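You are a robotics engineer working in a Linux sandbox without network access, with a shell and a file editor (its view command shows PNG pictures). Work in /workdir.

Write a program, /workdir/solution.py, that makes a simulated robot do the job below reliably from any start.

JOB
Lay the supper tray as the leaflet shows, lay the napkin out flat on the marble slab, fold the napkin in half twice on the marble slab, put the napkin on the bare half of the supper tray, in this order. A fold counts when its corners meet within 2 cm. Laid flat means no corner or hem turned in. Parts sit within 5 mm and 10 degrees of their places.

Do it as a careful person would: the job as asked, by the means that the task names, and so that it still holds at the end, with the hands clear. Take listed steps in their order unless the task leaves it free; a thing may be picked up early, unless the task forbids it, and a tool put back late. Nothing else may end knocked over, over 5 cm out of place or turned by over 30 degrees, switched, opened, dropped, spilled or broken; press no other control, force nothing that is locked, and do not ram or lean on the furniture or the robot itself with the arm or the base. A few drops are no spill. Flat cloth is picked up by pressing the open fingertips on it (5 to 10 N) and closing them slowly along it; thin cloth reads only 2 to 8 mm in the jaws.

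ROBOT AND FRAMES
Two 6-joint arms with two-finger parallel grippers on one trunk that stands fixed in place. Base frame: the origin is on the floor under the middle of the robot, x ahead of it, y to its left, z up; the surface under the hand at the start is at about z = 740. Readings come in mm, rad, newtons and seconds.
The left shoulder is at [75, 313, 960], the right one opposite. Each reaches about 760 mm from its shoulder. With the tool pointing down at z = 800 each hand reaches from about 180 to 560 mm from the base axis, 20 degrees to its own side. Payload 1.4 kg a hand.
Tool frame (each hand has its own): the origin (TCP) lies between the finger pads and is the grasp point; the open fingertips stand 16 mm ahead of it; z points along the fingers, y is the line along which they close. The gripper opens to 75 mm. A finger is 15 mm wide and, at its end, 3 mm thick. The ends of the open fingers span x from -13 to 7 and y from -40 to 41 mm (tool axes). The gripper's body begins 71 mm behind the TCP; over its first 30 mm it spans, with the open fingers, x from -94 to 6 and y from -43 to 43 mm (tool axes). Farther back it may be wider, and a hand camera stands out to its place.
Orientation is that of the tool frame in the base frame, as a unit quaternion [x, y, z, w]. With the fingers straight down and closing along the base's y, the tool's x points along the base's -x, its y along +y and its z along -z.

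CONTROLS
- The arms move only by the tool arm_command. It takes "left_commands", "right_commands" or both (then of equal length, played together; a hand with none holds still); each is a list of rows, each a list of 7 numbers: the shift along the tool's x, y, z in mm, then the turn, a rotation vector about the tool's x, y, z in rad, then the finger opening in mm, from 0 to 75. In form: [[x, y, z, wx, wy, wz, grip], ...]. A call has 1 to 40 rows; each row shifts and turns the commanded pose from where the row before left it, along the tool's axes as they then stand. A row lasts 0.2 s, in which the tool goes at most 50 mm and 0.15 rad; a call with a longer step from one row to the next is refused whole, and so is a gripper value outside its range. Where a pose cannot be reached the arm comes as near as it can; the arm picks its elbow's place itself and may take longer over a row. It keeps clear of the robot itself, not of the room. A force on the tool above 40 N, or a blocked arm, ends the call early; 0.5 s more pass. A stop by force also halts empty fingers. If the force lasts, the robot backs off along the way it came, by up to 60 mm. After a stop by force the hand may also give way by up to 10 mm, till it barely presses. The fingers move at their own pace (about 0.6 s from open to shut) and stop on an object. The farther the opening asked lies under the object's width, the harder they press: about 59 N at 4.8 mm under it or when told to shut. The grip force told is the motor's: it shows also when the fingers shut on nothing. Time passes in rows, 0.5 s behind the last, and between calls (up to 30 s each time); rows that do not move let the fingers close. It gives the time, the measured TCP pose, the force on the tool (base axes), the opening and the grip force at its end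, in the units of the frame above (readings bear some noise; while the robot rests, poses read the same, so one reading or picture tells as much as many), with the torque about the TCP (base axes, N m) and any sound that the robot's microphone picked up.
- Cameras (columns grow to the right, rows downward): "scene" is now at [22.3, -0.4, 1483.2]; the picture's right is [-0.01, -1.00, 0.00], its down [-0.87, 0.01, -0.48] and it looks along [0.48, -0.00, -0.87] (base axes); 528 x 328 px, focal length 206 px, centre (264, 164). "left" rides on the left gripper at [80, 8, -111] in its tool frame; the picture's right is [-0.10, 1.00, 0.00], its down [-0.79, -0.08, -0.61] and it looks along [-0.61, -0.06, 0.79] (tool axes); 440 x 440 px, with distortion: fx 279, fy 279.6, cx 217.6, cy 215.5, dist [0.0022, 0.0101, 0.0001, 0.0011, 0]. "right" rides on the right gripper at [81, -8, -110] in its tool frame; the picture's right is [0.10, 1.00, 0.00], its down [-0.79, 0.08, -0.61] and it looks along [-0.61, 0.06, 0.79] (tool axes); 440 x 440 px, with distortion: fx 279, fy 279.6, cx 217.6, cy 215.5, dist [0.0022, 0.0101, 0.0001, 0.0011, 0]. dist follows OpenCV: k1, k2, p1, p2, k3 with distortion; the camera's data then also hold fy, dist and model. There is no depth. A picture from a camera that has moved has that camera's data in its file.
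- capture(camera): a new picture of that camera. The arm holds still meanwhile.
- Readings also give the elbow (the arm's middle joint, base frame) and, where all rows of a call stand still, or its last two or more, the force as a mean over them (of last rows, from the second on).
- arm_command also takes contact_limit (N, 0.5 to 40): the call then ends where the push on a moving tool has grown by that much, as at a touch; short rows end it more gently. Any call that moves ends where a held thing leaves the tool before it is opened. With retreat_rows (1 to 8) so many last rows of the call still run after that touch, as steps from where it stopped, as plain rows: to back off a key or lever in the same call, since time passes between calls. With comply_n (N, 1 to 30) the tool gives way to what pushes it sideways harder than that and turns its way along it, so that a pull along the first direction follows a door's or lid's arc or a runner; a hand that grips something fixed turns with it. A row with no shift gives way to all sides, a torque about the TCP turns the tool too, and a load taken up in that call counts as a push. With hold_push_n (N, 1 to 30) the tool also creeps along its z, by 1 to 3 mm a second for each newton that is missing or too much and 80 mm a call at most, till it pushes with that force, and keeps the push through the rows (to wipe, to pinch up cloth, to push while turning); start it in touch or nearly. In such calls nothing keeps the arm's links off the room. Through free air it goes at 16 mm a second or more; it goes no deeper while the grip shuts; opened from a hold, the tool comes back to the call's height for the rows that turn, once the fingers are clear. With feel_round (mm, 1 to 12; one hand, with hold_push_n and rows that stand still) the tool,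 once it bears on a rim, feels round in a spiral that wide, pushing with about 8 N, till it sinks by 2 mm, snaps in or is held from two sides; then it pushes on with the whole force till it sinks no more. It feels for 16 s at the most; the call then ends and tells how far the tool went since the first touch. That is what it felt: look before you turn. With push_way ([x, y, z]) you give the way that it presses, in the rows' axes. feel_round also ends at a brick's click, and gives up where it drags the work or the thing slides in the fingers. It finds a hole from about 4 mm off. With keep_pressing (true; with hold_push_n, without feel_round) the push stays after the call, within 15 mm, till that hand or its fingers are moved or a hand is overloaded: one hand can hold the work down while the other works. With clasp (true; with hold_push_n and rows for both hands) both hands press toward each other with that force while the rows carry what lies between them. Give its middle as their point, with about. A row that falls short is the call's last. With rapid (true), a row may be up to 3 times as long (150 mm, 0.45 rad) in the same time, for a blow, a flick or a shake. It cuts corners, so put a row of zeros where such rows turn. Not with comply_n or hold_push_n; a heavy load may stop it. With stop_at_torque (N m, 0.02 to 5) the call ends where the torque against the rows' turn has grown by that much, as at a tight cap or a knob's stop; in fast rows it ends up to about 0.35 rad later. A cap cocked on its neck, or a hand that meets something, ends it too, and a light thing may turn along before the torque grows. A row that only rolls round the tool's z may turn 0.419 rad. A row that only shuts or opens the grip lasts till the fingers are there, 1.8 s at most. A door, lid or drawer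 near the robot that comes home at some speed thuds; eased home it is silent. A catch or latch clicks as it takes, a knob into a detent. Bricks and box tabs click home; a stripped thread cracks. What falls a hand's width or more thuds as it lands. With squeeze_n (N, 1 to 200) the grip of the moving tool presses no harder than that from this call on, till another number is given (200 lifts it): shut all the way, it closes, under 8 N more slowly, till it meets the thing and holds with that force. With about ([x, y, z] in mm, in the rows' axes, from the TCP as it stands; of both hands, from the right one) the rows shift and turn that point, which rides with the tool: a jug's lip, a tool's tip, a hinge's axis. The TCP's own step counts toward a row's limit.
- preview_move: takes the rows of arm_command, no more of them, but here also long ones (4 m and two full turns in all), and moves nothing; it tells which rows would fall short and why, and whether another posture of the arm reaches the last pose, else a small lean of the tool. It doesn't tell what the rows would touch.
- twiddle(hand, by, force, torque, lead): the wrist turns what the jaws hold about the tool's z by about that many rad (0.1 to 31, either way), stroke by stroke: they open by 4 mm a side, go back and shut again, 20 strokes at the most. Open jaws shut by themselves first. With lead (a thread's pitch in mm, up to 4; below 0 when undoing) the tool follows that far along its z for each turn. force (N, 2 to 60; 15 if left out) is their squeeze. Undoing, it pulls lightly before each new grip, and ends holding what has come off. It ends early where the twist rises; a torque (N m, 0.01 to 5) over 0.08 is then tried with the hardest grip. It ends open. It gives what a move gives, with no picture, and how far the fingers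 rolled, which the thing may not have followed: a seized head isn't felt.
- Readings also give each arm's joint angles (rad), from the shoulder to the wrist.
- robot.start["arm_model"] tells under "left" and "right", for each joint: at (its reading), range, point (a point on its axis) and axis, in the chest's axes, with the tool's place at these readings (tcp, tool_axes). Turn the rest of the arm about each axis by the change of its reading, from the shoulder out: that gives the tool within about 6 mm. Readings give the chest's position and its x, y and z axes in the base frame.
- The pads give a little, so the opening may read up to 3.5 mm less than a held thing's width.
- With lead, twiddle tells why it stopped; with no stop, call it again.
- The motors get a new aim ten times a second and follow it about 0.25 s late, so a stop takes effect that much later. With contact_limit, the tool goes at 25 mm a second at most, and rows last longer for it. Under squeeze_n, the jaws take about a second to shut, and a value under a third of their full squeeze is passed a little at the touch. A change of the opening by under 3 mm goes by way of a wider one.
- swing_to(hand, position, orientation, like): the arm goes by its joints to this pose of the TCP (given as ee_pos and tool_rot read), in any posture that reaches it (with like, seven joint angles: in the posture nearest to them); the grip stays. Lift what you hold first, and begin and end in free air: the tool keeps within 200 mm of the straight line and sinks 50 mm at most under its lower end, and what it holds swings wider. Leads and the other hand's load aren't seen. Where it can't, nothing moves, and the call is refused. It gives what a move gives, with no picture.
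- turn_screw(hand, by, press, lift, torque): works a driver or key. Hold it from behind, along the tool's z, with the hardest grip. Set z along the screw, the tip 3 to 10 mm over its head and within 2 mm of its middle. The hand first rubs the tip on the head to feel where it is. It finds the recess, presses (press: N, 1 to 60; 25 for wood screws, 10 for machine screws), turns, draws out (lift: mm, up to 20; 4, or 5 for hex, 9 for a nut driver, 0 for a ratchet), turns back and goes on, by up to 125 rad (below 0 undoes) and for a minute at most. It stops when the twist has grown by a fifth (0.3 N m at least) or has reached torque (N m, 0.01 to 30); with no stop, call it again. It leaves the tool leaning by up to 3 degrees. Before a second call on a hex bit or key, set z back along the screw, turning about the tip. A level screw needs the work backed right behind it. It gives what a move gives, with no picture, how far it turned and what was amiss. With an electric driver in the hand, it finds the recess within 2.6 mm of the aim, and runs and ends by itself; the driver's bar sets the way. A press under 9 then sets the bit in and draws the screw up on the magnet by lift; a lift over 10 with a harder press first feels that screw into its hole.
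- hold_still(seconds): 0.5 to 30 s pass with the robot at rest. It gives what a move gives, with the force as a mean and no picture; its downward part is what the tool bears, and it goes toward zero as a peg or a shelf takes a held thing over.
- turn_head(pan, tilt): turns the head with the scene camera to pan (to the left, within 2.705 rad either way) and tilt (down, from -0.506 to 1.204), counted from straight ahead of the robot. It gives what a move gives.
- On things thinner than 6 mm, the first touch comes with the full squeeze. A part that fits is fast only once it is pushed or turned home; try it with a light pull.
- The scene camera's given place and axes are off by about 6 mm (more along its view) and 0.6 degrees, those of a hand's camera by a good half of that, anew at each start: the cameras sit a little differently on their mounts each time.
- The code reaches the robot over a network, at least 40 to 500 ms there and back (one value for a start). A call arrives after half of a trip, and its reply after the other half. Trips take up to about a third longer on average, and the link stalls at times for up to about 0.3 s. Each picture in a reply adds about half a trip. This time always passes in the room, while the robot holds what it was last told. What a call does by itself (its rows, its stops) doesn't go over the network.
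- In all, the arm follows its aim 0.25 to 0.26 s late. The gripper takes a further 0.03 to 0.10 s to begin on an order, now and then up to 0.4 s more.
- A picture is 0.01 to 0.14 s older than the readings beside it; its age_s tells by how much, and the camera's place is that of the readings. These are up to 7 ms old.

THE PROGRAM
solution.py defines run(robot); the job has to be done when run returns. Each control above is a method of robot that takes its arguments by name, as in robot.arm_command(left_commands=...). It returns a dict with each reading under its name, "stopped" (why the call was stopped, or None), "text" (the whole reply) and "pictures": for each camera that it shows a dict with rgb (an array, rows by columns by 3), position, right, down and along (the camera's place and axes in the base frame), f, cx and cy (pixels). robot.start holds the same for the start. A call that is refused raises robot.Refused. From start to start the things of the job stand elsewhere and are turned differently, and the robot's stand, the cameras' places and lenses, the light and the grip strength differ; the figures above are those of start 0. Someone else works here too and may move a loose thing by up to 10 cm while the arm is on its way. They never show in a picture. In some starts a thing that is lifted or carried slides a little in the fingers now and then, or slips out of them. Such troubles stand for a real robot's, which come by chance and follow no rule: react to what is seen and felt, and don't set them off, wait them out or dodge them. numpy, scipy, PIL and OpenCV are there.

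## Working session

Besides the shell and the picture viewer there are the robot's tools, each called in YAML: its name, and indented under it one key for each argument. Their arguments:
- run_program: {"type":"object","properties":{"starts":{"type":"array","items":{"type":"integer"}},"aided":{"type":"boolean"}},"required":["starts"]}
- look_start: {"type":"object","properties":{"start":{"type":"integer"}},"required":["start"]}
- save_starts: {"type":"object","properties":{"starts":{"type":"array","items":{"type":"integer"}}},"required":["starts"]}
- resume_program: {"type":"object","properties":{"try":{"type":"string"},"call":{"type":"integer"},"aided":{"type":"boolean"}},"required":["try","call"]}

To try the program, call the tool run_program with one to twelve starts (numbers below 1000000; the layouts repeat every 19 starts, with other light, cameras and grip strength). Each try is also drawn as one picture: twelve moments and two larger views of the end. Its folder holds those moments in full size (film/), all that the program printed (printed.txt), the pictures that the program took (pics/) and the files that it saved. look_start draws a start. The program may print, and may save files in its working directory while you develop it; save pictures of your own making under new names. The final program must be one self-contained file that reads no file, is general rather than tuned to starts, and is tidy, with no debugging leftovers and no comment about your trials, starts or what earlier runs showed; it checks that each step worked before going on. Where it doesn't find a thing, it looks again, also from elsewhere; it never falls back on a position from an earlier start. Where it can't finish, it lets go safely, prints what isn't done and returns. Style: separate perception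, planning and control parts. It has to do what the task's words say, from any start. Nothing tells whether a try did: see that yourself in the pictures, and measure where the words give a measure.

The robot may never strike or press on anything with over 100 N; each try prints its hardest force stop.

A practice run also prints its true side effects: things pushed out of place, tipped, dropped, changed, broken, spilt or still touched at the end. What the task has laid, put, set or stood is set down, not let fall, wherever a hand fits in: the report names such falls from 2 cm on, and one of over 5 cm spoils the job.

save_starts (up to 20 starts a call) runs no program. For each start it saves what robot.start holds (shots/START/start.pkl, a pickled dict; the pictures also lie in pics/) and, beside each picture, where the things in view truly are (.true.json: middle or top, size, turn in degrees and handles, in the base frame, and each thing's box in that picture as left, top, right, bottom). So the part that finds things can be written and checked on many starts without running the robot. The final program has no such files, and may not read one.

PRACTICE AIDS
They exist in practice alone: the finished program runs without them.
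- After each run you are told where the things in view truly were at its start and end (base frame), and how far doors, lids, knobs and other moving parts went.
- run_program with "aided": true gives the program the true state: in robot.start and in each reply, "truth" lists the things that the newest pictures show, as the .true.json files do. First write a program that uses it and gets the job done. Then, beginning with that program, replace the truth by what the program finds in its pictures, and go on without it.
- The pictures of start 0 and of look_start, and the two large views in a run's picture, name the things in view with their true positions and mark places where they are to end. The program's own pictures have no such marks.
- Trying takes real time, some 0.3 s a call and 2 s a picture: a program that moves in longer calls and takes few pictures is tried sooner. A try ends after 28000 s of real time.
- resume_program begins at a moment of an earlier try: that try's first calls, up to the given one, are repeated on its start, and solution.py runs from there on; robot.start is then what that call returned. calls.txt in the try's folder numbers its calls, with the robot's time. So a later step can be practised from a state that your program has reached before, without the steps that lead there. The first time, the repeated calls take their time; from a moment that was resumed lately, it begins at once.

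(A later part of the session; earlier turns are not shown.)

```bash
cd /workdir && cat dev/p0_geometry.py dev/p1_views.py
```

```text
"""Lays the supper tray, then flattens the napkin, folds it twice and puts it on the tray.

Parts: geometry, perception, planning, control and the job. Lengths are in mm, angles in rad."""

from contextlib import suppress
from functools import cached_property, reduce

import cv2
import numpy as np
from scipy import ndimage
from scipy.sparse.csgraph import dijkstra
from scipy.spatial.transform import Rotation

# ======================================================================================
# Geometry
# ======================================================================================

TABLE_Z = 740.0
JOINTS = [0, 1, 3, 4, 5, 6]          # the third of the seven readings is no joint
UP = np.array([0.0, 0.0, 1.0])


class Trouble(Exception):
    """A step could not be done as planned."""


def norm(v):
    return np.sqrt(np.einsum("...i,...i", v, v))


def unit(v):
    return np.asarray(v, float) / np.maximum(norm(v), 1e-9)[..., None]


def turn(vector):
    """Rotation matrices of rotation vectors."""
    vector = np.asarray(vector, float)
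    return Rotation.from_rotvec(vector.reshape(-1, 3)).as_matrix().reshape(vector.shape + (3,))


def turn_vector(matrix):
    return Rotation.from_matrix(matrix.reshape(-1, 3, 3)).as_rotvec().reshape(matrix.shape[:-1])


def about(axis, angle):
    return turn(np.asarray(angle, float)[..., None] * axis)


def apply(matrix, vector):
    return (matrix @ np.asarray(vector, float)[..., None])[..., 0]


def compose(outer, inner):
    """A pose is a place and axes."""
    return outer[0] + outer[1] @ inner[0], outer[1] @ inner[1]


def inverse(pose):
    return -pose[0] @ pose[1], pose[1].T


def wrap(angle, period=2 * np.pi):
    return (angle + period / 2) % period - period / 2


def heading(v):
    return np.arctan2(np.asarray(v)[..., 1], np.asarray(v)[..., 0])


def way(angle):
    return np.stack([np.cos(angle), np.sin(angle), np.zeros_like(angle)], -1)


def at_height(point, z):
    return np.stack(np.broadcast_arrays(np.asarray(point)[..., 0], np.asarray(point)[..., 1], z), -1).astype(float)


def combinations(*ranges):
    return [grid.ravel() for grid in np.meshgrid(*ranges, indexing="ij")]


def resample(rows, marks, count):
    """So many rows, evenly spaced by their rising marks."""
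    return np.array([np.interp(np.linspace(marks[0], marks[-1], count), marks, column) for column in rows.T]).T


def tool_axes(yaw, tilt=0.0):
    """Fingers down, the hand's back toward the heading yaw, the tips swung that way by tilt."""
    return about(UP, yaw) @ about([0, 1, 0], np.pi - np.asarray(tilt))


def camera_axes(picture):
    return turn(turn_vector(np.array([picture["right"], picture["down"], picture["along"]]).T))


class Kinematics:
    """One arm's joints, from the model that the robot gives. All methods take arrays of poses too."""

    MARGIN = 0.09
    LEVEL = np.array([0, 0, np.pi / 2, 0, np.pi / 2, 0])    # the posture with the tool pointing along x

    def __init__(self, start, side):
        model = start["arm_model"][side]
        chest, origin = np.array(start["chest axes"]).T, np.array(start["chest position"])
        self.at = np.array(model["at"])[JOINTS]
        limits = np.array(model["range"])[JOINTS]
        self.low, self.high = limits[:, 0] + self.MARGIN, limits[:, 1] - self.MARGIN
        self.points = np.array(model["point"])[JOINTS] @ chest.T + origin
        self.axes = unit(np.array(model["axis"])[JOINTS] @ chest.T)
        self.tcp = chest @ model["tcp"] + origin
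        self.tool = turn(turn_vector(chest @ np.array(model["tool_axes"]).T))
        self.base = self.points[0]
        self.level = self.chain(self.LEVEL)

    def chain(self, q):
        """The tool's place and axes, and each joint's point and axis."""
        steps = about(self.axes, q - self.at)
        rot, shift, points, axes = np.eye(3) + 0 * steps[..., 0, :, :], 0.0, [], []
        for joint, (point, axis) in enumerate(zip(self.points, self.axes)):
            points.append(rot @ point + shift)
            axes.append(rot @ axis)
            rot = rot @ steps[..., joint, :, :]
            shift = points[-1] - rot @ point
        return rot @ self.tcp + shift, rot @ self.tool, np.stack(points, -2), np.stack(axes, -2)

    def pose(self, q):
        return self.chain(q)[:2]

    def bearing(self, point):
        return heading(np.asarray(point)[..., :2] - self.base[:2])

    def solve(self, place, axes):
        """Joint angles for a pose with the elbow up, whatever the joints' limits; NaN if it is too far."""
        tcp, tool, points, joint_axes = self.level
        wrist0 = at_height(points[4], points[5, 2])
        wrist = place + axes @ (tool.T @ (wrist0 - tcp))
        yaw = self.bearing(wrist) - self.bearing(wrist0)
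        rest = about(UP, -yaw) @ axes @ tool.T
        pitch = np.arctan2(-rest[..., 2, 0], rest[..., 0, 0])
        swing = np.arcsin(np.clip(rest[..., 1, 0], -1, 1))
        roll = np.arctan2(-rest[..., 1, 2], rest[..., 1, 1])
        shoulder, elbow, bend, end0, end = [norm(p[..., :2] - self.base[:2]) - 1j * p[..., 2]
                                            for p in (*points[1:4], wrist0, wrist)]
        upper, fore = elbow - shoulder, bend - elbow
        span = end - (end0 - bend) * np.exp(1j * pitch) - shoulder
        with np.errstate(invalid="ignore"):
            lift = np.arccos((abs(upper) ** 2 + abs(span) ** 2 - abs(fore) ** 2) / (2 * abs(upper * span)))
        first = np.angle(span / upper) - lift
        second = np.angle((span - upper * np.exp(1j * np.nan_to_num(first))) / fore)
        return self.LEVEL + np.stack([yaw * joint_axes[0, 2], wrap(first), wrap(second - first), wrap(pitch - second),
                                      swing * joint_axes[4, 2], roll * joint_axes[5, 0]], -1)


class ArmModel:
    """Where a hand and its camera truly are at given motor angles.

    The errors are joint offsets, a shift and a turn of the base, those of the camera, and the droop of three links."""

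    SPREAD = np.r_[np.radians([0.6, 0.4, 0.4, 3, 3, 3]), 20, 20, 8, np.radians([0.3, 1, 0.01]), 3.5, 3.5, 3.5,
                   np.radians([0.3, 0.3, 0.3, 0.4, 0.4, 0.8])]
    BACKLASH = np.radians([0.2, 0.08, 0.05, 0.09, 0.14, 0.1])

    def __init__(self, start, side):
        self.side, self.kin = side, Kinematics(start, side)
        picture = start["pictures"][side]
        self.mount_place = self.kin.tool.T @ (picture["position"] - self.kin.tcp)
        self.mount_axes = self.kin.tool.T @ camera_axes(picture)
        self.errors, self.white = 0 * self.SPREAD, np.zeros(2)

    @staticmethod
    def overhang(q):
        return np.sin(np.cumsum(q * [0, 1, 1, 1, 0, 0], -1)) * [0, 1, 1, 1, 0, 0]

    def offsets(self, q):
        return self.errors[:6] + self.overhang(q) * np.r_[0, self.errors[18:], 0, 0]

    def chain(self, q):
        lean, base = turn(self.errors[9:12]), self.kin.base
        shift = base + self.errors[6:9] - lean @ base
        place, axes, points, joint_axes = self.kin.chain(q + self.offsets(q))
        return place @ lean.T + shift, lean @ axes, points @ lean.T + shift, joint_axes @ lean.T

    def pose(self, q):
        return self.chain(q)[:2]

    def solve(self, place, axes, spare=0.03):
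        """Motor angles for true poses, and whether the arm can take them neither stretched out nor folded up."""
        lean, base = turn(self.errors[9:12]), self.kin.base
        angles = self.kin.solve(base + (place - base - self.errors[6:9]) @ lean, lean.T @ axes)
        q = angles - self.offsets(angles - self.offsets(angles))
        within = ((q > self.kin.low + spare) & (q < self.kin.high - spare)).all(-1)
        return np.nan_to_num(q), within & (np.abs(q[..., 2] - 1.55) < 1.28 - 6 * spare)

    def mount(self):
        return self.mount_place + self.errors[12:15], turn(self.errors[15:18]) @ self.mount_axes

    def camera(self, q):
        (place, axes), (offset, mount) = self.pose(q), self.mount()
        return place + axes @ offset, axes @ mount

    def camera_jacobian(self, q):
        """Shift and turn of the camera for a change of each error."""
        place, axes, points, joint_axes = self.chain(q)
        eye, none = place + axes @ self.mount()[0], np.zeros((3, 3))
        joints = np.c_[np.cross(joint_axes, eye - points), joint_axes]
        mounts = np.block([[np.eye(3), none], [np.cross(np.eye(3), eye - points[0]), np.eye(3)], [axes.T, none], [none, axes.T]])
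        return np.vstack([joints, mounts, (joints * self.overhang(q)[:, None])[1:4]]).T

    def balls(self, q, opening, true=True):
        """Middles and radii of balls that fill the fingers, the hand and the arm: truly, or as the robot reads them."""
        place, axes, points, joint_axes = self.chain(q) if true else self.kin.chain(q)
        hand = hand_balls(opening, self.mount_place[1])
        shoulder, elbow, bend, wrist = np.moveaxis(points[..., 1:5, :], -2, 0)
        outward = joint_axes[..., 4, :] * self.kin.level[3][4, 2]
        links = [(wrist + 15 * outward, 42), (bend, 42)]
        links += [(bend + (elbow - bend) * t, 48) for t in (0.25, 0.5, 0.75, 1)]
        links += [(elbow + (shoulder - elbow) * t, 42) for t in (0.2, 0.4, 0.6, 0.8, 1)]
        links += [(points[..., 0, :], 45)]
        middles = np.concatenate([place[..., None, :] + hand[:, :3] @ np.swapaxes(axes, -1, -2),
                                  np.stack([link[0] for link in links], -2)], -2)
        return middles, np.r_[hand[:, 3], [link[1] for link in links]]


FINGERTIP = np.array([6.5, 1.7, 15.5])      # the shut +y finger's end as the hand's camera sees it
TIPS = np.array([2.0, 0.0, 16.0])           # the point between the fingertips
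FINGER_SECTIONS = [(16, -3, 7, 2.5), (-16, -26, 8, 6.5), (-53, -70, 8, 23), (-70, -90, 8, 25)]  # z, x from, x to, thickness
FINGER_BALLS, HAND_BALLS, UPPER_ARM_BALLS = slice(0, 30), slice(0, 45), slice(-6, None)


def hand_balls(opening, camera_y):
    """Rows of x, y, z and radius in tool axes."""
    finger = [(4.5, 13.5, 2.5), (-1, 13.5, 2.5), (4, 4, 3), (-8, 4, 3), (4, -7, 3.5), (-15, -7, 3.5), (3, -19, 4.5),
              (-10, -19, 4.5), (-24, -19, 4.5), (0, -35, 8), (-18, -35, 8), (-37, -35, 8), (-4, -59, 14), (-40, -59, 14),
              (-78, -61, 14)]
    balls = [(x, side * (opening / 2 + r - 0.7), z, r) for x, z, r in finger for side in (-1, 1)]
    balls += [(x, y, -76, 15) for x in (-10, -44, -78) for y in (-34, 0, 34)]
    balls += [(-44, 0, -105, 34), (-44, 0, -135, 33), (-44, 0, -166, 35), (10, 0, -120, 10), (45, 0, -120, 10),
              (88, camera_y, -120, 21)]
    return np.array(balls, float)


def hand_hulls(opening):
    """Convex pieces of the gripper in tool axes: two for each finger, then the body."""
    hulls = []
    for side in (-1, 1):
        for pair in zip(FINGER_SECTIONS, FINGER_SECTIONS[1:]):
            hulls.append([[x, side * (opening / 2 + y), z] for z, x0, x1, thick in pair
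                          for x in (x0, x1) for y in (0, thick)])
    hulls.append([[x, y, z] for x in (-92, -12) for y in (-48, 48) for z in (-62, -100)])
    hulls.append([[x, y + opening / 2, z] for x in (-12, 8) for y in (-37, 26) for z in (-62, -75)])
    return [np.array(h, float) for h in hulls]


def signed_distance(beyond):
    """The distance from a solid of points that lie so far beyond each pair of its faces."""
    return norm(np.maximum(beyond, 0)) + np.minimum(reduce(np.maximum, np.moveaxis(beyond, -1, 0)), 0)


class Box:
    def __init__(self, middle, half, axes=np.eye(3)):
        self.middle, self.half, self.axes = np.asarray(middle, float), np.asarray(half, float), axes

    def distance(self, points):
        return signed_distance(np.abs((points - self.middle) @ self.axes) - self.half)


class Cylinder:
    def __init__(self, foot, axis, length, radius):
        self.middle, self.axis, self.half = foot + axis * length / 2, axis, np.array([length / 2, radius])

    def distance(self, points):
        along = (points - self.middle) @ self.axis
        return signed_distance(np.stack([np.abs(along), norm(points - self.middle - along[..., None] * self.axis)], -1) - self.half)


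class Balls:
    def __init__(self, middles, radii):
        self.middles, self.radii = middles, radii

    def distance(self, points):
        squares = (points ** 2).sum(-1)[..., None] - 2 * points @ self.middles.T + (self.middles ** 2).sum(-1)
        return (np.sqrt(np.abs(squares)) - self.radii).min(-1)


# ======================================================================================
# Perception: pictures and calibration
# ======================================================================================

class Grid:
    """A level raster; rows run along x, columns along y."""

    def __init__(self, low, high, step=1.0):
        self.low, self.step = np.asarray(low, float)[:2], step
        self.shape = tuple(np.ceil((np.asarray(high)[:2] - self.low) / step).astype(int))

    def points(self, z=TABLE_Z):
        x, y = np.indices(self.shape) * self.step + self.low[:, None, None]
        return np.stack([x, y, np.full(self.shape, z)], -1)

    def place(self, pixels):
        return np.asarray(pixels, float)[..., ::-1] * self.step + self.low

    def pixel(self, places):
        return ((np.asarray(places)[..., :2] - self.low) / self.step)[..., ::-1]


def sample(image, pixels, outside=0):
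    """The image's values at pixels of any shape."""
    flat = np.asarray(pixels, np.float32).reshape(-1, 2)
    padded = np.resize(flat, (len(flat) // 512 + 1, 512, 2))
    values = cv2.remap(image, padded, None, cv2.INTER_LINEAR, borderValue=(outside,) * 4)
    return values.reshape(-1, *image.shape[2:])[:len(flat)].reshape(np.shape(pixels)[:-1] + image.shape[2:])


def disc(radius):
    return cv2.getStructuringElement(cv2.MORPH_ELLIPSE, (2 * int(radius) + 1,) * 2)


def blur(image, sigma):
    return cv2.GaussianBlur(np.asarray(image, np.float32), (0, 0), sigma)


class View:
    """A hand camera's picture and where it was taken from."""

    # warmth = log(R / B) and redness = log(R B / G^2) beside those of the marble, and the spread of each
    COLOURS = {"white": (0.04, -0.02, 0.13, 0.05), "pale": (0.44, -0.11, 0.09, 0.045), "wood": (0.77, -0.16, 0.1, 0.05),
               "tray": (0.8, 0.18, 0.14, 0.055), "brown": (1.3, 0, 0.19, 0.12), "red": (1.25, 0.9, 0.3, 0.2),
               "gold": (1.55, -0.95, 0.35, 0.22), "blue": (-0.75, 0.05, 0.3, 0.15)}

    def __init__(self, picture, model, q, opening):
        self.rgb = np.ascontiguousarray(picture["rgb"])
        self.matrix = np.array([[picture["f"], 0, picture["cx"]],
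                                [0, picture.get("fy", picture["f"]), picture["cy"]], [0, 0, 1]])
        self.dist = np.array(picture.get("dist", np.zeros(5)), float)
        self.model, self.q, self.opening = model, q, opening
        self.slack = np.zeros(6)
        self.locate()
        logs = np.log(blur(self.rgb, 0.7) + 6)
        self.warmth, self.redness = logs @ np.float32([1, 0, -1]), logs @ np.float32([1, -2, 1])

    def locate(self):
        self.tool = self.model.pose(self.q + self.slack)
        self.place, self.axes = self.model.camera(self.q + self.slack)

    def shift(self, offset):
        self.place, self.tool = self.place + offset, (self.tool[0] + offset, self.tool[1])

    def project(self, points):
        return self.pixels((np.asarray(points) - self.place) @ self.axes)

    def pixels(self, local):
        depth = np.maximum(local[..., 2], 1.0)
        x, y = local[..., 0] / depth, local[..., 1] / depth
        k1, k2, p1, p2 = self.dist[:4]
        r2 = x * x + y * y
        near = r2 < 4
        radial = 1 + near * (k1 * r2 + k2 * r2 * r2)
        u = x * radial + near * (2 * p1 * x * y + p2 * (r2 + 2 * x * x))
        v = y * radial + near * (p1 * (r2 + 2 * y * y) + 2 * p2 * x * y)
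        return np.stack([u, v], -1) * self.matrix.diagonal()[:2] + self.matrix[:2, 2]

    def local_rays(self, pixels):
        flat = cv2.undistortPoints(np.array(pixels, float).reshape(-1, 1, 2), self.matrix, self.dist)
        return np.c_[flat.reshape(-1, 2), np.ones(len(flat))].reshape(np.shape(pixels)[:-1] + (3,))

    def on_level(self, pixels, z=TABLE_Z):
        rays = self.local_rays(pixels) @ self.axes.T
        return self.place + rays * ((z - self.place[2]) / np.minimum(rays[..., 2:], -1e-3))

    @cached_property
    def shows(self):
        """For each colour, how likely each pixel is of it."""
        warmth, redness = self.warmth - self.model.white[0], self.redness - self.model.white[1]
        odds = np.float32([(1 + ((warmth - w) / dw) ** 2 / 4 + ((redness - r) / dr) ** 2 / 4) ** -3
                           for w, r, dw, dr in self.COLOURS.values()])
        shares = dict(zip(self.COLOURS, odds / odds.sum(0)))
        lit = np.clip(blur(self.rgb[..., 1], 0.7) / 30 - 1, 0, 1)
        shares["blue"] += 0.5 * (1 - lit) * shares["white"]
        shares["white"] *= lit
        shares["glossy"] = shares["white"] + 0.6 * shares["pale"] + 0.3 * shares["wood"]     # it mirrors the wood
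        shares["brown"] += shares["tray"] * np.clip(1 - 3 * cv2.blur(shares["tray"], (91, 91)), 0, 0.8)    # unless it is the tray
        return shares

    @cached_property
    def clear(self):
        return self.free(4)

    def free(self, margin=2):
        """1 where the picture shows something else than the own gripper."""
        mask = np.zeros(self.rgb.shape[:2], np.uint8)
        for hull in hand_hulls(self.opening):
            pixels = self.project(hull @ self.tool[1].T + self.tool[0])
            cv2.fillConvexPoly(mask, cv2.convexHull(np.int32(np.round(pixels))), 1)
        return 1 - cv2.dilate(mask, disc(margin))


def mosaic(views, points, layer):
    """A layer's values at the points, each from the view that sees it best, and which points are seen at all."""
    values, best = 0.0, np.zeros(points.shape[:-1])
    for view in views:
        pixels, rays = view.project(points), view.place - points
        merit = (sample(np.float32(view.free(8)), pixels) > 0.99) * rays[..., 2] ** 2 / norm(rays) ** 3
        more = sample(layer(view), pixels)
        values = np.where((merit > best).reshape(best.shape + (1,) * (more.ndim - best.ndim)), more, values)
        best = np.maximum(best, merit)
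    return values, best > 0


def find_white(views):
    """Warmth and redness that the marble has for this camera."""
    tints = np.concatenate([np.dstack([v.warmth, v.redness])[(v.clear > 0) & (v.rgb[..., 1] > 100)] for v in views])
    white = np.array([0.17, -0.03])
    for width in (0.2, 0.12, 0.08):
        white = np.median(tints[(np.abs(tints - white) < width).all(1)], 0)
    return np.float32(white)


def find_fingertips(views):
    """Pixels of the two open fingertips: the fingers stay dark while the background changes."""
    zoom = 4
    bright = np.max([blur(v.rgb[..., 0], 0.6) for v in views], 0)
    view, tips = views[0], []
    for side in (-1, 1):
        tip = (FINGERTIP + [0, view.opening / 2, 0]) * [1, side, 1]
        left, top = np.int32(view.project(view.tool[0] + view.tool[1] @ tip)) - 30
        patch = cv2.resize(bright[top:top + 80, left:left + 60], None, fx=zoom, fy=zoom, interpolation=cv2.INTER_CUBIC)
        labels, _ = ndimage.label(patch < (np.percentile(patch, 4) + np.percentile(patch, 65)) / 2)
        rows, columns = np.nonzero(labels == np.bincount(labels[-1], minlength=2)[1:].argmax() + 1)
        if len(rows) > 1000 and rows.min() > 0:
            pixel = np.array([columns[rows < rows.min() + 10].mean() + 0.5, rows.min()]) / zoom - 0.5
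            tips.append((tip, view.local_rays(pixel + [left, top])))
    return tips


class Calibration:
    """Finds both arms' errors from the table's texture in overlapping pictures, and from the fingertips."""

    SLACK = np.radians([0.12, 0.05, 0.05, 0.1, 0.12, 0.12])
    COUNT = len(ArmModel.SPREAD)

    def __init__(self, models):
        self.models, self.views, self.tips = list(models), [], {}
        self.features, self.pairs, self.rays = [], [], []
        self.decks = []     # boxes whose tops lie above the table
        self.sift = cv2.SIFT_create(1200, contrastThreshold=0.01)

    def add(self, view):
        middle = view.on_level([220, 130])
        grid = Grid(np.maximum(middle[:2] - 380, [150, -2000]), np.minimum(middle[:2] + 380, [800, 2000]))
        if min(grid.shape) < 100:
            return
        points = grid.points()
        pixels = view.project(points)
        smooth = blur(view.rgb, 1.5)
        red = (smooth[..., 0] > 1.9 * smooth[..., 1]) & (smooth[..., 2] > 0.55 * smooth[..., 1])
        usable = view.free(16) & (cv2.dilate(np.uint8(red | (smooth.max(2) < 50)), disc(7)) == 0)
        mask = (sample(usable, pixels) > 0) & (np.linalg.norm(points - view.place, axis=2) < 2 * (view.place[2] - TABLE_Z))
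        grey = sample(cv2.cvtColor(view.rgb, cv2.COLOR_RGB2GRAY), pixels)
        keys, codes = self.sift.detectAndCompute(grey, cv2.erode(np.uint8(mask), disc(5)))
        if len(keys) < 20:
            return
        places = grid.place([k.pt for k in keys])
        rays = view.local_rays(view.project(np.c_[places, np.full(len(places), TABLE_Z)]))
        for index, (other_places, other_rays, other_codes) in enumerate(self.features):
            found = np.array([(a.queryIdx, a.trainIdx) for a, b in cv2.BFMatcher().knnMatch(codes, other_codes, k=2)
                              if a.distance < 0.78 * b.distance
                              and np.abs(places[a.queryIdx] - other_places[a.trainIdx]).max() < 110])
            if len(found) >= 12:
                _, good = cv2.findHomography(places[found[:, 0]], other_places[found[:, 1]], cv2.RANSAC, 1.6)
                found = found[good.ravel() > 0]
            if len(found) >= 12:
                for a, b in found[::len(found) // 50 + 1]:
                    self.pairs.append((len(self.views), index))
                    self.rays.append((rays[a], other_rays[b]))
        self.views.append(view)
        self.features.append((places, rays, codes))

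    def solve(self, scales=(30, 15, 8, 4, 2, 1.2, 0.8, 0.6, 0.6, 0.6)):
        """Refines the errors; gives the median mismatch in pixels."""
        pairs, rays = np.array(self.pairs), np.array(self.rays)
        levels = self._levels(pairs, rays)
        pairs, rays, levels = [part[np.isfinite(levels)] for part in (pairs, rays, levels)]
        spread = np.concatenate([ArmModel.SPREAD] * 2 + [self.SLACK] * len(self.views))
        for scale in scales:
            state = np.concatenate([m.errors for m in self.models] + [v.slack for v in self.views])
            miss, jac = self._match_terms(pairs, rays, levels)
            weight = np.repeat(1 / (1 + (miss ** 2).sum(1) / scale ** 2), 2) / 0.6
            rows, misses = [jac * weight[:, None], np.diag(1 / spread)], [miss.ravel() * weight, state / spread]
            for index, model in enumerate(self.models):
                own, own_jac = numeric_jacobian(lambda errors: self._own_terms(model, errors), model.errors,
                                                1e-3 * ArmModel.SPREAD)
                rows.append(np.pad(own_jac, ((0, 0), (self.COUNT * index, len(state) - self.COUNT * (index + 1)))))
                misses.append(own)
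            rows = np.vstack(rows)
            state = state - np.linalg.solve(rows.T @ rows, rows.T @ np.concatenate(misses))
            for model, errors in zip(self.models, state[:2 * self.COUNT].reshape(2, -1)):
                model.errors = errors
            for view, slack in zip(self.views, state[2 * self.COUNT:].reshape(-1, 6)):
                view.slack = slack
                view.locate()
        return float(np.median(np.linalg.norm(miss, axis=1)))

    def _reach(self, pairs, rays, levels):
        """The cameras' places for each match, and the ways from there to its level."""
        origins = np.array([v.place for v in self.views])[pairs]
        ways = np.einsum("nkij,nkj->nki", np.array([v.axes for v in self.views])[pairs], rays)
        return origins, ways * (levels[:, None, None] - origins[..., 2:]) / ways[..., 2:]

    def _levels(self, pairs, rays):
        """The height of each matched point; NaN near the edge of a deck."""
        levels = np.full(len(pairs), TABLE_Z)
        points = sum(self._reach(pairs, rays, levels)).mean(1)
        for deck in self.decks:
            beyond = (np.abs((points - deck.middle) @ deck.axes) - deck.half)[:, :2].max(1)
            levels[beyond < 24] = np.nan
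            levels[beyond < -10] = deck.middle[2] + deck.half[2]
        return levels

    def _match_terms(self, pairs, rays, levels):
        """How far apart the two rays of each match meet the table, and the derivatives of that."""
        count = len(self.views)
        by_errors, by_slack = np.zeros((count, 6, 2, self.COUNT)), np.zeros((count, 6, count, 6))
        for index, view in enumerate(self.views):
            camera = view.model.camera_jacobian(view.q)
            by_errors[index, :, self.models.index(view.model)], by_slack[index, :, index] = camera, camera[:, :6]
        chain = np.c_[by_errors.reshape(6 * count, -1), by_slack.reshape(6 * count, -1)]
        origins, reach = self._reach(pairs, rays, levels)
        flatten = np.eye(3)[:2] - (reach[..., :2] / reach[..., 2:])[..., None] * UP
        local = np.concatenate([flatten, np.cross(reach[:, :, None], flatten)], -1)
        pixel = ((reach ** 2).sum(2) / -reach[..., 2]).mean(1) / self.views[0].matrix[0, 0]
        jac = np.zeros((len(pairs), 2, count, 6))
        jac[np.arange(len(pairs)), :, pairs[:, 0]] = local[:, 0]
        jac[np.arange(len(pairs)), :, pairs[:, 1]] = -local[:, 1]
        hits = (origins + reach)[..., :2]
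        jac = (jac / pixel[:, None, None, None]).reshape(-1, 6 * count) @ chain
        return (hits[:, 0] - hits[:, 1]) / pixel[:, None], jac

    def _own_terms(self, model, errors):
        """The fingertips show where they should, and the hand is near its reading at the start."""
        kept, model.errors = model.errors, errors
        terms = [(model.pose(model.kin.at)[0] - model.kin.tcp) / 5.0]
        place, axes = model.mount()
        for tip, ray in self.tips.get(model.side, []):
            local = (tip - place) @ axes
            terms.append((local[:2] / local[2] - ray[:2]) / 0.002)
        model.errors = kept
        return np.concatenate(terms)


def numeric_jacobian(function, x, steps):
    value = function(x)
    return value, np.array([(function(x + d) - value) / s for d, s in zip(np.diag(steps), steps)]).T
```

```bash
cd /workdir && cat dev/p2_things.py dev/p3_napkin.py
```

```text
# ======================================================================================
# Perception: rigid things
# ======================================================================================
# A shape is a list of parts. edges(eye) of a part gives the points of its outline as seen from
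# there, the way out of the outline at each, and the colour inside.

def across_sight(points, tangents, outward, eye):
    normals = unit(np.cross(tangents, points - eye))
    return normals * np.sign((normals * outward).sum(-1, keepdims=True))


class Block:
    def __init__(self, colour, half, middle=(0, 0, 0), rounding=0.0, step=12.0):
        rows = []
        for along, first, second in (np.roll(np.eye(3), k, 0) for k in range(3)):
            count = int(2 * along @ half / step)
            for a, b, share in zip(*combinations([-1, 1], [-1, 1], (2 * np.arange(count) + 1 - count) / max(count, 1))):
                rows.append([a * first + b * second + share * along, along, a * first, b * second])
        corners, self.tangents, self.first, self.second = np.moveaxis(rows, 1, 0)
        self.colour, self.rounding, self.points = colour, rounding, corners * (np.array(half) - rounding) + middle

    def edges(self, eye):
        rays = eye - self.points
        rim = (rays * self.first).sum(1) * (rays * self.second).sum(1) < 0
        normals = across_sight(self.points, self.tangents, self.first + self.second, eye)[rim]
        return self.points[rim] + self.rounding * normals, normals, np.full(rim.sum(), self.colour)


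class Oval:
    """The edge of a flat patch; with side = -1, of a hole in it."""

    def __init__(self, colour, middle, semiaxes, side=1):
        circle = way(np.arange(48) * np.pi / 24)
        self.outward, self.tangents = side * circle[:, :2] @ semiaxes, np.cross(UP, circle)[:, :2] @ semiaxes
        self.colour, self.points = colour, middle + side * self.outward

    def edges(self, eye):
        return self.points, across_sight(self.points, self.tangents, self.outward, eye), np.full(48, self.colour)


class Lathe:
    """A turned body around its middle. Its profile has rows of radius, height and the colour from there on."""

    def __init__(self, *profile):
        self.knots = np.array([row[:2] for row in profile], float)
        self.knots[:, 1] -= self.knots[:, 1].max() / 2
        self.colours = np.array([row[2] for row in profile[:-1]])
        self.runs = np.diff(self.knots, axis=0)
        self.normals = unit(self.runs[:, ::-1] * [1, -1])
        section = cv2.fillPoly(np.zeros((400, 400), np.uint8), [np.int32(np.round(4 * self.knots + [0, 200]))], 1)
        self.core = cv2.erode(section, disc(3))

    def edges(self, eye):
        def revolve(flat, angles):
            return flat[..., :1] * way(angles) + flat[..., 1:] * UP

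        found = []
        for knot, run, normal, colour in zip(self.knots, self.runs, self.normals, self.colours):
            count = int(norm(run) / 2.5)
            cosine = (normal @ knot - normal[1] * eye[2]) / (normal[0] * norm(eye[:2]) + 1e-9)
            if count and normal[0] > 0 and abs(cosine) < 1:
                shares, angles = combinations((np.arange(count) + 0.5) / count, heading(eye) + np.arccos(cosine) * np.r_[-1, 1])
                found.append((revolve(knot + np.outer(shares, run), angles), revolve(normal, angles), np.full(2 * count, colour)))
        for k in range(1, len(self.runs)):
            angles = np.arange(0, 2 * np.pi, 2.5 / self.knots[k, 0])
            points, (below, above) = revolve(self.knots[k], angles), self.normals[k - 1:k + 1]
            first, second = [((eye - points) * revolve(normal, angles)).sum(1) > 0 for normal in (below, above)]
            rim = (first != second) & (below @ self.runs[k] < 0)
            keep = rim | (first & second & (self.colours[k - 1] != self.colours[k]))
            outward = revolve(np.where(rim[:, None], below + above, self.runs[k]), angles)
            normals = across_sight(points, way(angles + np.pi / 2), outward, eye)
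            found.append((points[keep], normals[keep], self.colours[k - first[keep]]))
        points, normals, colours = [np.concatenate(part) for part in zip(*found)]
        ahead = points + unit(eye - points) * np.geomspace(1.5, 80, 40)[:, None, None]
        seen = ~sample(self.core, np.stack([4 * norm(ahead[..., :2]), 4 * ahead[..., 2] + 200], -1)).any(0)
        return points[seen], normals[seen], colours[seen]


def edge_evidence(shape, pose, view, offsets, screens):
    """For each point of the outline: its shift in pixels per shift and turn of the pose, and how much the
    picture looks like its edge at each of the offsets."""
    place, axes = pose
    points, normals, colours = [np.concatenate(p) for p in zip(*[part.edges((view.place - place) @ axes) for part in shape])]
    levers, normals = points @ axes.T, normals @ axes.T
    rays = view.place - place - levers
    seen = sample(view.clear, view.project(place + levers)) > 0
    for screen in screens:
        seen &= screen.distance(place + levers + unit(rays) * np.arange(0, 120, 5)[:, None, None]).min(0) > 1.5
    levers, normals, colours, pixel = levers[seen], normals[seen], colours[seen], norm(rays[seen])[:, None] / view.matrix[0, 0]
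    if not seen.any():
        return np.zeros((0, 6)), np.zeros((0, len(offsets)))
    lines = view.project(place + levers[:, None] + (pixel * normals)[:, None] * offsets[:, None])
    rgb = sample(np.float32(view.rgb), lines)
    slope = norm(ndimage.gaussian_filter1d(rgb, 1.6, 1, order=1))
    contrast = slope / (ndimage.uniform_filter1d(norm(rgb), 13, 1) + 40)
    sharp = (slope / (ndimage.maximum_filter1d(slope, 9, 1) + 1e-6)) ** 6
    colour = np.zeros(slope.shape)
    for name in set(colours):
        colour[colours == name] = sample(view.shows[name], lines[colours == name])
    colour = np.pad(ndimage.uniform_filter1d(colour, 5, 1), ((0, 0), (6, 6)), "edge")
    inside, outside = colour[:, :-12], colour[:, 12:]
    clear = ndimage.minimum_filter1d(sample(view.clear, lines), 7, 1)
    evidence = clear * sharp * contrast ** 2 / (contrast ** 2 + 0.015 ** 2) * (0.1 + 0.9 * inside) * (1 - 0.5 * outside)
    return np.c_[normals, np.cross(levers, normals)] / pixel, evidence


def fit_shape(shape, guess, views, spread, frame=np.eye(3), screens=(), widths=(9, 4, 2, 1.2)):
    """The pose near a guess whose outline fits the pictures, and how well (0 to 1).

    spread tells how far the guess may be off along and about the axes of the frame."""
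    (place, axes), both = guess, np.kron(np.eye(2), frame)
    prior = both @ np.diag(1 / np.square(spread)) @ both.T
    for width in widths:
        offsets = np.arange(-int(2.5 * width) - 5, int(2.5 * width) + 5.1, 0.5)
        jac, evidence = [np.concatenate(p) for p in zip(*[edge_evidence(shape, (place, axes), v, offsets, screens) for v in views])]
        if len(jac) < 15:
            return guess, 0.0
        gone, step = np.r_[place - guess[0], turn_vector(axes @ guess[1].T)], np.zeros(6)
        for sigma in width * np.geomspace(1, 0.55, 8):
            near = evidence * np.exp(-0.5 * ((offsets - (jac @ step)[:, None]) / sigma) ** 2)
            weight = 0.3 / (near.sum(1) + 0.8) / max(sigma, 0.8) ** 2
            step = np.linalg.solve(jac.T * (weight * near.sum(1)) @ jac + prior, jac.T @ (weight * (near @ offsets)) - prior @ gone)
        place, axes = place + step[:3], turn(step[3:]) @ axes
    near = evidence * np.exp(-0.5 * ((offsets - (jac @ step)[:, None]) / 1.5) ** 2)
    return (place, axes), near.max(1).sum() / (len(near) + 40)


def lying(yaw):
    return about(UP, yaw) @ about([0, 1, 0], np.pi / 2)


def between_fingers(held):
    """What the closing fingers make of an item's pose in the tool's axes."""
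    axis = held[1][:, 2]
    return held[0] * [1, 0, 1], turn(np.cross(axis, unit(axis * [1, 0, 1]))) @ held[1]


class Item:
    """A thing for the tray. Its own z runs from its foot to its top, or along the spoon's handle to the bowl.

    marks are rows of height, radius and colour by which it is spotted, the most telling one first.
    grips are the heights at which it may be held, seat is its middle's place in the tray's axes, weight is in N."""

    def __init__(self, name, shape, marks, radius, ends, grips, seat, weight):
        self.name, self.shape, self.marks, self.radius, self.ends, self.grips = name, shape, marks, radius, ends, grips
        self.seat, self.weight, self.stands = np.array(seat, float), weight, isinstance(shape[0], Lathe)
        self.pose = None

    def solid(self, pose=None):
        place, axes = pose or self.pose
        return Cylinder(place + self.ends[0] * axes[:, 2], axes[:, 2], self.ends[1] - self.ends[0], self.radius)

    def vote(self, views, places, ways):
        """How well the colours in each view suit the item at each of the places, and whether the view shows it."""
        votes, seen = [], []
        for view in views:
            aside, score, clear = unit(np.cross(ways, places - view.place)), 0, 0
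            for height, radius, colour in self.marks:
                pixels = view.project(places + height * ways + aside * np.r_[0.6, -0.6, 1.3 + 4 / radius, -1.3 - 4 / radius][:, None, None] * radius)
                found, free = sample(view.shows[colour], pixels), sample(view.clear, pixels)[:2].min(0)
                score = score + free * (0.4 * found[:2].mean(0) if colour == "white" else found[:2].mean(0) - found[2:].mean(0))
                clear = clear + free / len(self.marks)
            rays = view.place - places
            votes.append(score / len(self.marks))
            seen.append(clear * (rays[:, 2] > 0.3 * norm(rays)))
        return np.array(votes) * (np.array(seen) > 0), np.array(seen)

    def search(self, views, low, high, screens=()):
        """The best fitting pose at rest within these bounds, and how well it fits."""
        grid, (key_height, key_radius, key) = Grid(low, high, 4.0), self.marks[0]
        rests = [(self.radius + lift, lying(np.radians(np.arange(0, 360, 20 if self.stands else 6))))
                 for lift in ([4] if self.stands else [3, 19])] + [(4 - self.ends[0], np.eye(3)[None])] * self.stands
        results = [(None, 0.0)]
        for height, turns in rests:
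            points = grid.points(TABLE_Z + height + key_height * turns[0, 2, 2]).reshape(-1, 3)
            pixels = [view.project(points) for view in views]
            share = sum(sample(v.shows[key] * v.clear, p) for v, p in zip(views, pixels))
            share = blur((share / (0.5 + sum(sample(v.clear, p) for v, p in zip(views, pixels)))).reshape(grid.shape), key_radius / 8)
            spots, turned = combinations(np.argsort(blur(share, key_radius / 2) - share, axis=None)[:400], range(len(turns)))
            ways = turns[turned, :, 2]
            places = points[spots] - key_height * ways
            votes, seen = self.vote(views, places, ways)
            merit = votes.sum(0) / (seen.sum(0) + 0.7)
            for _ in range(2 if len(turns) == 1 else 4):
                best = merit.argmax()
                merit[(norm(places - places[best]) < 25) & (ways @ ways[best] > 0.7)] = -1
                order = np.argsort([-share / norm(view.place - places[best]) for view, share in zip(views, seen[:, best])])
                chosen = [views[k] for k in order[:4] if seen[k, best] > 0.5]
                if chosen:
                    results.append(self.fit_at_rest((places[best], turns[turned[best]]), chosen, screens))
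        if self.pose and len(views) <= 4:
            results.append(self.fit_at_rest(self.pose, views, screens))
        pose, quality = max(results, key=lambda result: result[1])
        if pose and not self.stands:    # the bowl alone tells which way the spoon points
            both = pose, (pose[0], pose[1] * [1, -1, -1])
            pose = max(both, key=lambda way_round: fit_shape(self.shape[1:], way_round, views, [2] * 3 + [0.02] * 3, screens=screens)[1])
        return pose, quality

    def fit_at_rest(self, guess, views, screens=(), freedom=1.0):
        """With little freedom, the guess's height and tilt are kept."""
        upright = guess[1][2, 2] > 0.7
        spread = [10, 10, 5 * freedom] + ([0.12 * freedom ** 2] * 2 + [1e-3] if upright else [1e-3, 0.06 * freedom, 0.3])
        return fit_shape(self.shape, guess, views, spread, about(UP, heading(guess[1][:, 2])), screens)

    def fit_in_hand(self, held, view, screens):
        """Its pose, given the one that it had in the tool's axes, and whether it has plainly slid from that."""
        guess, frame = compose(view.tool, held), about(UP, heading(view.tool[1][:, 1]) - np.pi / 2)
        kept, quality = fit_shape(self.shape, guess, [view], [1, 0.5, 0.3, 0.005, 0.006, 0.005], frame, screens, (6, 3, 1.2))
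        pose, better = fit_shape(self.shape, guess, [view], [2, 0.5, 6, 0.01, 0.2, 0.01], frame, screens, (18, 10, 5, 2.5, 1.2))
        return (pose, True) if better > 1.15 * quality + 0.03 else (kept, False)

    def settled(self, pose, views, levels, screens):
        """Its pose at rest on one of the levels, unless the pictures plainly show it leaning or raised."""
        pose, quality = self.fit_at_rest(pose, views, screens)
        square = [self.fit_at_rest(self.resting(pose, level), views, screens, 0.1) for level in levels]
        return max([(pose, 0.85 * quality), *square], key=lambda result: result[1])[0]

    def resting(self, pose, level):
        """The nearest pose in which it rests squarely on that level."""
        if pose[1][2, 2] > 0.7:
            return at_height(pose[0], level - self.ends[0]), np.eye(3)
        return at_height(pose[0], level + (self.radius if self.stands else 5)), lying(heading(pose[1][:, 2]))


TRAY_FLOOR, RING_HEIGHT = 8.0, 8.0


def make_items():
    """The things in the leaflet's order."""
    cup = Lathe((0, 0, "blue"), (21.5, 0, "blue"), (22.8, 2, "blue"), (23.8, 11, "blue"), (27, 19, "blue"), (27.8, 51.5, "blue"),
                (26.6, 54.6, "blue"), (24.7, 54.6, "blue"), (24.7, 49, "white"), (0, 49))
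    bottle = Lathe((0, 0, "glossy"), (17.5, 0, "glossy"), (18.7, 3, "glossy"), (18.7, 48, "glossy"), (10.2, 64, "glossy"),
                   (11.2, 71.5, "gold"), (10.8, 80, "gold"), (0, 80))
    shaker = Lathe((0, 0, "brown"), (15, 0, "brown"), (15, 44, "glossy"), (15.3, 54, "glossy"), (8, 58, "glossy"), (0, 58))
    spoon = [Block("red", [5, 6, 46], rounding=2.5, step=3), Oval("glossy", [0, 0, 82], [[0, 14.5, 0], [0, 0, 21]])]
    return [Item("cup", [cup], [(5, 27, "blue"), (-15, 24, "blue")], 27.5, (-27.5, 27.5), [12, 3], [122.3, 65.2, 35.5], 2),
            Item("bottle", [bottle], [(36, 11, "gold"), (0, 19, "white"), (-25, 19, "white")], 19, (-40, 40), [0, -9],
                 [127.2, -8.4, 48], 1),
            Item("shaker", [shaker], [(-7, 15, "brown"), (-22, 15, "brown"), (22, 15, "white")], 15.3, (-29, 29), [7, -1],
                 [127.1, -73.1, 37], 0.5),
            Item("spoon", spoon, [(h, 6, "red") for h in (0, -40, -20, 20, 40)] + [(82, 14, "white")], 6, (-46, 103), [4, -6],
                 [64.3, -20, 23], 0.2)]


def find_plate(views, colour, half, low, high, z, yaws, lean=0.0):
    """The box of a flat, oblong thing whose middle lies within these bounds, and how well it fits."""
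    places, turns = Grid(low, high, 14.0).points(z).reshape(-1, 3), about(UP, np.radians(yaws)) @ about([0, 1, 0], lean)
    rim = way(np.arange(24) * np.pi / 12)
    rim = rim / np.abs(rim).max(1, keepdims=True) * (np.add(half, [[-14], [14]]))[:, None]
    points = np.float32(places[:, None, None, None] + rim @ np.swapaxes(turns, 1, 2)[:, None])
    found, seen = 0.0, 0.5
    for view in views:
        pixels = view.project(points)
        found, seen = found + sample((view.shows[colour] - 0.4) * view.clear, pixels), seen + sample(view.clear, pixels)
    merit = (found / seen).sum(-1) @ [1, -1]
    results = []
    for _ in range(4):
        place, turned = np.unravel_index(merit.argmax(), merit.shape)
        merit[norm(places - places[place]) < 40] = -np.inf
        results.append(fit_shape([Block(colour, half)], (places[place], turns[turned]), views, [15, 15, 0.01, 1e-4, 1e-4, 0.1]))
    (middle, axes), quality = max(results, key=lambda result: result[1])
    return Box(middle, half, axes), quality


class Tray:
    """The tray's pose is that of the middle of its underside."""

    def __init__(self, box, items):
        self.pose = at_height(box.middle, TABLE_Z), box.axes
        self.shape = [Oval("pale", at_height(item.seat, TRAY_FLOOR + RING_HEIGHT), (radius + 2 * side) * np.eye(3)[:2], side)
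                      for item, radius in zip(items, (28.5, 23.5, 19.5)) for side in (-1, 1)]
        self.shape += [Block("pale", [2.2, 4, 3], items[-1].seat + [x, y, -2.7], step=2) for x in (-10, 10) for y in (-32, 32)]

    def refit(self, views, screens):
        """Renews the pose by the rings and rests; tells whether they are there."""
        pose, quality = fit_shape(self.shape, (at_height(self.pose[0], TABLE_Z), self.pose[1]), views,
                                  [8, 8, 1, 1e-4, 1e-4, 0.02], screens=screens, widths=(12, 6, 2.5, 1.2))
        self.pose = pose if quality > 0.2 else self.pose
        self.quality = quality  #D
        return quality > 0.2

    def point(self, own):
        return self.pose[0] + self.pose[1] @ own

    def seat(self, item):
        return compose(self.pose, (item.seat, np.eye(3) if item.stands else lying(np.pi / 2)))

    def box(self, own=(0, 0, 11), half=(170, 115, 11)):
        return Box(self.point(own), half, self.pose[1])

    def solids(self):
        rims = [self.box([166 * side, 0, 11], [4, 115, 11]) for side in (-1, 1)]
        rims += [self.box([0, 111 * side, 11], [170, 4, 11]) for side in (-1, 1)]
        rests = [self.box([64, y, 12], [12, 4, 12]) for y in (12, -52)]
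        return rims + rests + [self.box([0, 0, 0], [170, 115, 5]), self.box([37, 0, 8], [3, 110, 8]),
                               self.box([125, 0, 8], [28, 95, 6])]


class Table:
    """Where the tray, the slab, the serving board, the leaflet and the wall are."""

    def __init__(self, views):
        def find(name, *search, **more):
            box, quality = find_plate(views, *search, **more)
            if quality < 0.15:
                raise Trouble(f"the {name} is not in view")
            return box

        self.tray = find("tray", "tray", [170, 115, 11], [260, -330], [540, 130], TABLE_Z + 11, range(-10, 11, 5))
        beside = self.tray.middle
        self.slab = find("slab", "white", [200, 200, 0], beside + [-90, 290, 0], beside + [120, 450, 0], TABLE_Z, [-5, 0, 5])
        beside = self.slab.middle
        self.board = find("board", "pale", [135, 80, 5], beside + [-130, 180, 0], beside + [80, 440, 0], TABLE_Z + 5,
                          range(-30, 31, 5))
        self.leaflet = find("leaflet", "white", [148.5, 210, 1], beside + [240, -200, 0], beside + [420, 160, 0],
                            TABLE_Z + 133, range(-25, 26, 5), lean=-1.1)
        points = Grid(beside + [-50, 330, 0], beside + [280, 900, 0], 5).points()
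        wood, seen = mosaic(views, points, lambda view: view.shows["wood"])
        self.wall = Box(points[0, np.cumsum(((wood - 0.4) * seen).sum(0)).argmax()] + [0, 185, 0], [2000, 200, 2000])
        self.unknown = Box(self.tray.middle - [0, 830, 0], [600, 500, 160])     # other things stand beyond the tray

    def solids(self):
        return [self.leaflet, self.wall, self.unknown, Box(self.board.middle - 3 * UP, self.board.half, self.board.axes)]


# ======================================================================================
# Perception: the napkin
# ======================================================================================

NAPKIN_SIDE = 288.0


class Napkin:
    """The napkin's outline from above, and its four outermost corners, anticlockwise from the near right one."""

    def __init__(self, views, middle, tray):
        grid = Grid(middle - 260, middle + 260)
        points = grid.points(middle[2] + 3)
        red, self.seen = mosaic(views, points, lambda view: view.redness)
        plain = np.median(red[self.seen & (np.abs(red) < 0.15)])
        checks = self.seen & (red - plain > np.where(tray.distance(points) < 14, 0.6, 0.27))
        checks = cv2.morphologyEx(np.uint8(checks), cv2.MORPH_OPEN, disc(1))
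        whole = cv2.dilate(cv2.erode(checks, disc(5)), disc(9))     # a whole check has pale cloth around it
        cloth = cv2.morphologyEx(checks | whole, cv2.MORPH_CLOSE, disc(14))
        outlines = cv2.findContours(cloth, cv2.RETR_EXTERNAL, cv2.CHAIN_APPROX_NONE)[0]
        outline = max(outlines, key=cv2.contourArea, default=None)
        if outline is None or cv2.contourArea(outline) < 5000:
            raise Trouble("the napkin is not in view")
        self.grid, self.area, self.pattern = grid, cv2.contourArea(outline), blur(dark_checks(red - plain), 1.5)
        self.outline = at_height(grid.place(outline[:, 0]), TABLE_Z)
        self.hull = at_height(grid.place(cv2.convexHull(outline)[:, 0]), TABLE_Z)
        self.corners = widest_four(self.hull)
        self.middle = self.corners.mean(0)

    def box(self):
        return Box((self.hull.min(0) + self.hull.max(0)) / 2, np.ptp(self.hull, axis=0) / 2 + [-10, -10, 55])

    def edge(self, start, end, low, high):
        """A point and the direction of the outline between low and high mm along the way from start to end."""
        ahead = unit(end - start)
        inward = np.cross(UP, ahead) * np.sign(np.cross(ahead, self.middle - start)[2])
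        along, across = (self.outline - start) @ ahead, (self.outline - start) @ inward
        stops = np.linspace(low, high, 24)
        depth = np.array([across[np.abs(along - stop) < 4].min(initial=99) for stop in stops])
        slope = np.median((depth[12:] - depth[:12]) / (stops[12] - stops[0]))
        return start + np.median(depth - slope * stops) * inward, unit(ahead + slope * inward)

    def frame(self):
        """Where the corners would be if the four sides ran straight on."""
        sides = zip(self.corners, np.roll(self.corners, -1, 0))
        lines = [self.edge(a, b, 0.08 * norm(b - a), 0.92 * norm(b - a)) for a, b in sides]
        return np.array([crossing(*lines[k - 1], *lines[k]) for k in range(4)])

    def hem_point(self, corner, toward, distance):
        """The point of the edge at that distance from a corner, and the way inward there."""
        start, end, other = self.corners[[corner, toward, (2 * corner - toward) % 4]]
        point, ahead = self.edge(start, end, max(distance - 25, 4), distance + 35)
        meeting = crossing(point, ahead, *self.edge(start, other, 4, 40))
        inward = np.cross(UP, ahead) * np.sign(np.cross(end - start, self.middle - start)[2])
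        return point + (distance + np.clip((meeting - point) @ ahead, -6, 6)) * ahead, inward

    def dents(self):
        """How far the outline stays from each corner of the frame, and how far it strays from each side."""
        frame = self.frame()
        rim = np.linspace(frame, np.roll(frame, -1, 0), 25)
        gaps = norm(rim[:, :, None] - self.outline).min(-1)
        return gaps[0], gaps[3:-3].max(0)

    def sides(self):
        frame = self.frame()
        return norm(np.roll(frame, -1, 0) - frame)

    def is_flat(self):
        return self.area > 0.93 * NAPKIN_SIDE ** 2 and self.sides().min() > NAPKIN_SIDE - 24

    def still_lies(self, view, corner):
        """Whether the view shows cloth where that corner lay."""
        patch = self.frame()[corner] + 30 * unit(self.middle - self.frame()[corner])
        red, seen = mosaic([view], Grid(patch - 20, patch + 20, 2).points(), lambda view: view.redness)
        return seen.mean() > 0.3 and (red[seen] > 0.5).mean() > 0.1

    def motion(self, views, behind, ahead, spin, shift):
        """Renews the turn and shift that the cloth ahead of the point behind has made, by its checks and its edge."""
        points = self.grid.points(TABLE_Z + 3)[::4, ::4].reshape(-1, 3)
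        hull = np.float32(self.hull[:, :2])
        points = points[(points - behind) @ ahead > 12]
        points = points[[cv2.pointPolygonTest(hull, tuple(point[:2]), True) > -28 for point in points]]
        places, values = [], []
        for view in views:
            red, seen = mosaic([view], points, lambda view: view.redness)
            seen &= norm(points - view.place) < 1.9 * (view.place[2] - TABLE_Z)
            plain = view.redness[(view.free() > 0) & (np.abs(view.redness) < 0.15)]
            places += list(points[seen])
            values += list(dark_checks(red[seen] - np.median(plain)))
        if len(places) < 60:
            return spin, shift
        some = np.linspace(0, len(places) - 1, 700).astype(int)
        places, values = (np.array(places)[some] - shift) @ spin, np.array(values)[some]
        pivot, best = places.mean(0), np.zeros(3)
        for steps, count in (([2.5, 2.5, 0.03], 10), ([0.6, 0.6, 0.007], 4)):
            tried = best + np.array(combinations(*[np.arange(-n, n + 1) for n in (count, count, 4)])).T * steps
            before = (places - pivot - at_height(tried, 0)[:, None]) @ about(UP, tried[:, 2]) + pivot
            misfit = np.abs(sample(self.pattern, self.grid.pixel(before)) - values).mean(1)
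            best = tried[(misfit + 0.02 * ((tried / [25, 20, 0.1]) ** 2).sum(1)).argmin()]
        more = about(UP, best[2])
        return spin @ more, shift + spin @ (pivot + at_height(best, 0) - more @ pivot)


def dark_checks(redness):
    return np.clip((redness - 0.08) / 0.6, 0, 1)


def crossing(first, first_way, second, second_way):
    sine = np.cross(first_way, second_way)[2]
    return first + first_way * np.cross(second - first, second_way)[2] / (sine if abs(sine) > 0.05 else np.inf)


def widest_four(hull):
    """The four points of a convex outline that span the largest area."""
    height = np.cross((hull[None] - hull[:, None])[:, :, None], (hull[None] - hull[:, None])[:, None])[..., 2]
    a, c = np.unravel_index((height.max(2) - height.min(2)).argmax(), height.shape[:2])
    corners = hull[[a, height[a, c].argmin(), c, height[a, c].argmax()]]
    return np.roll(corners, -corners.sum(1).argmin(), 0)
```

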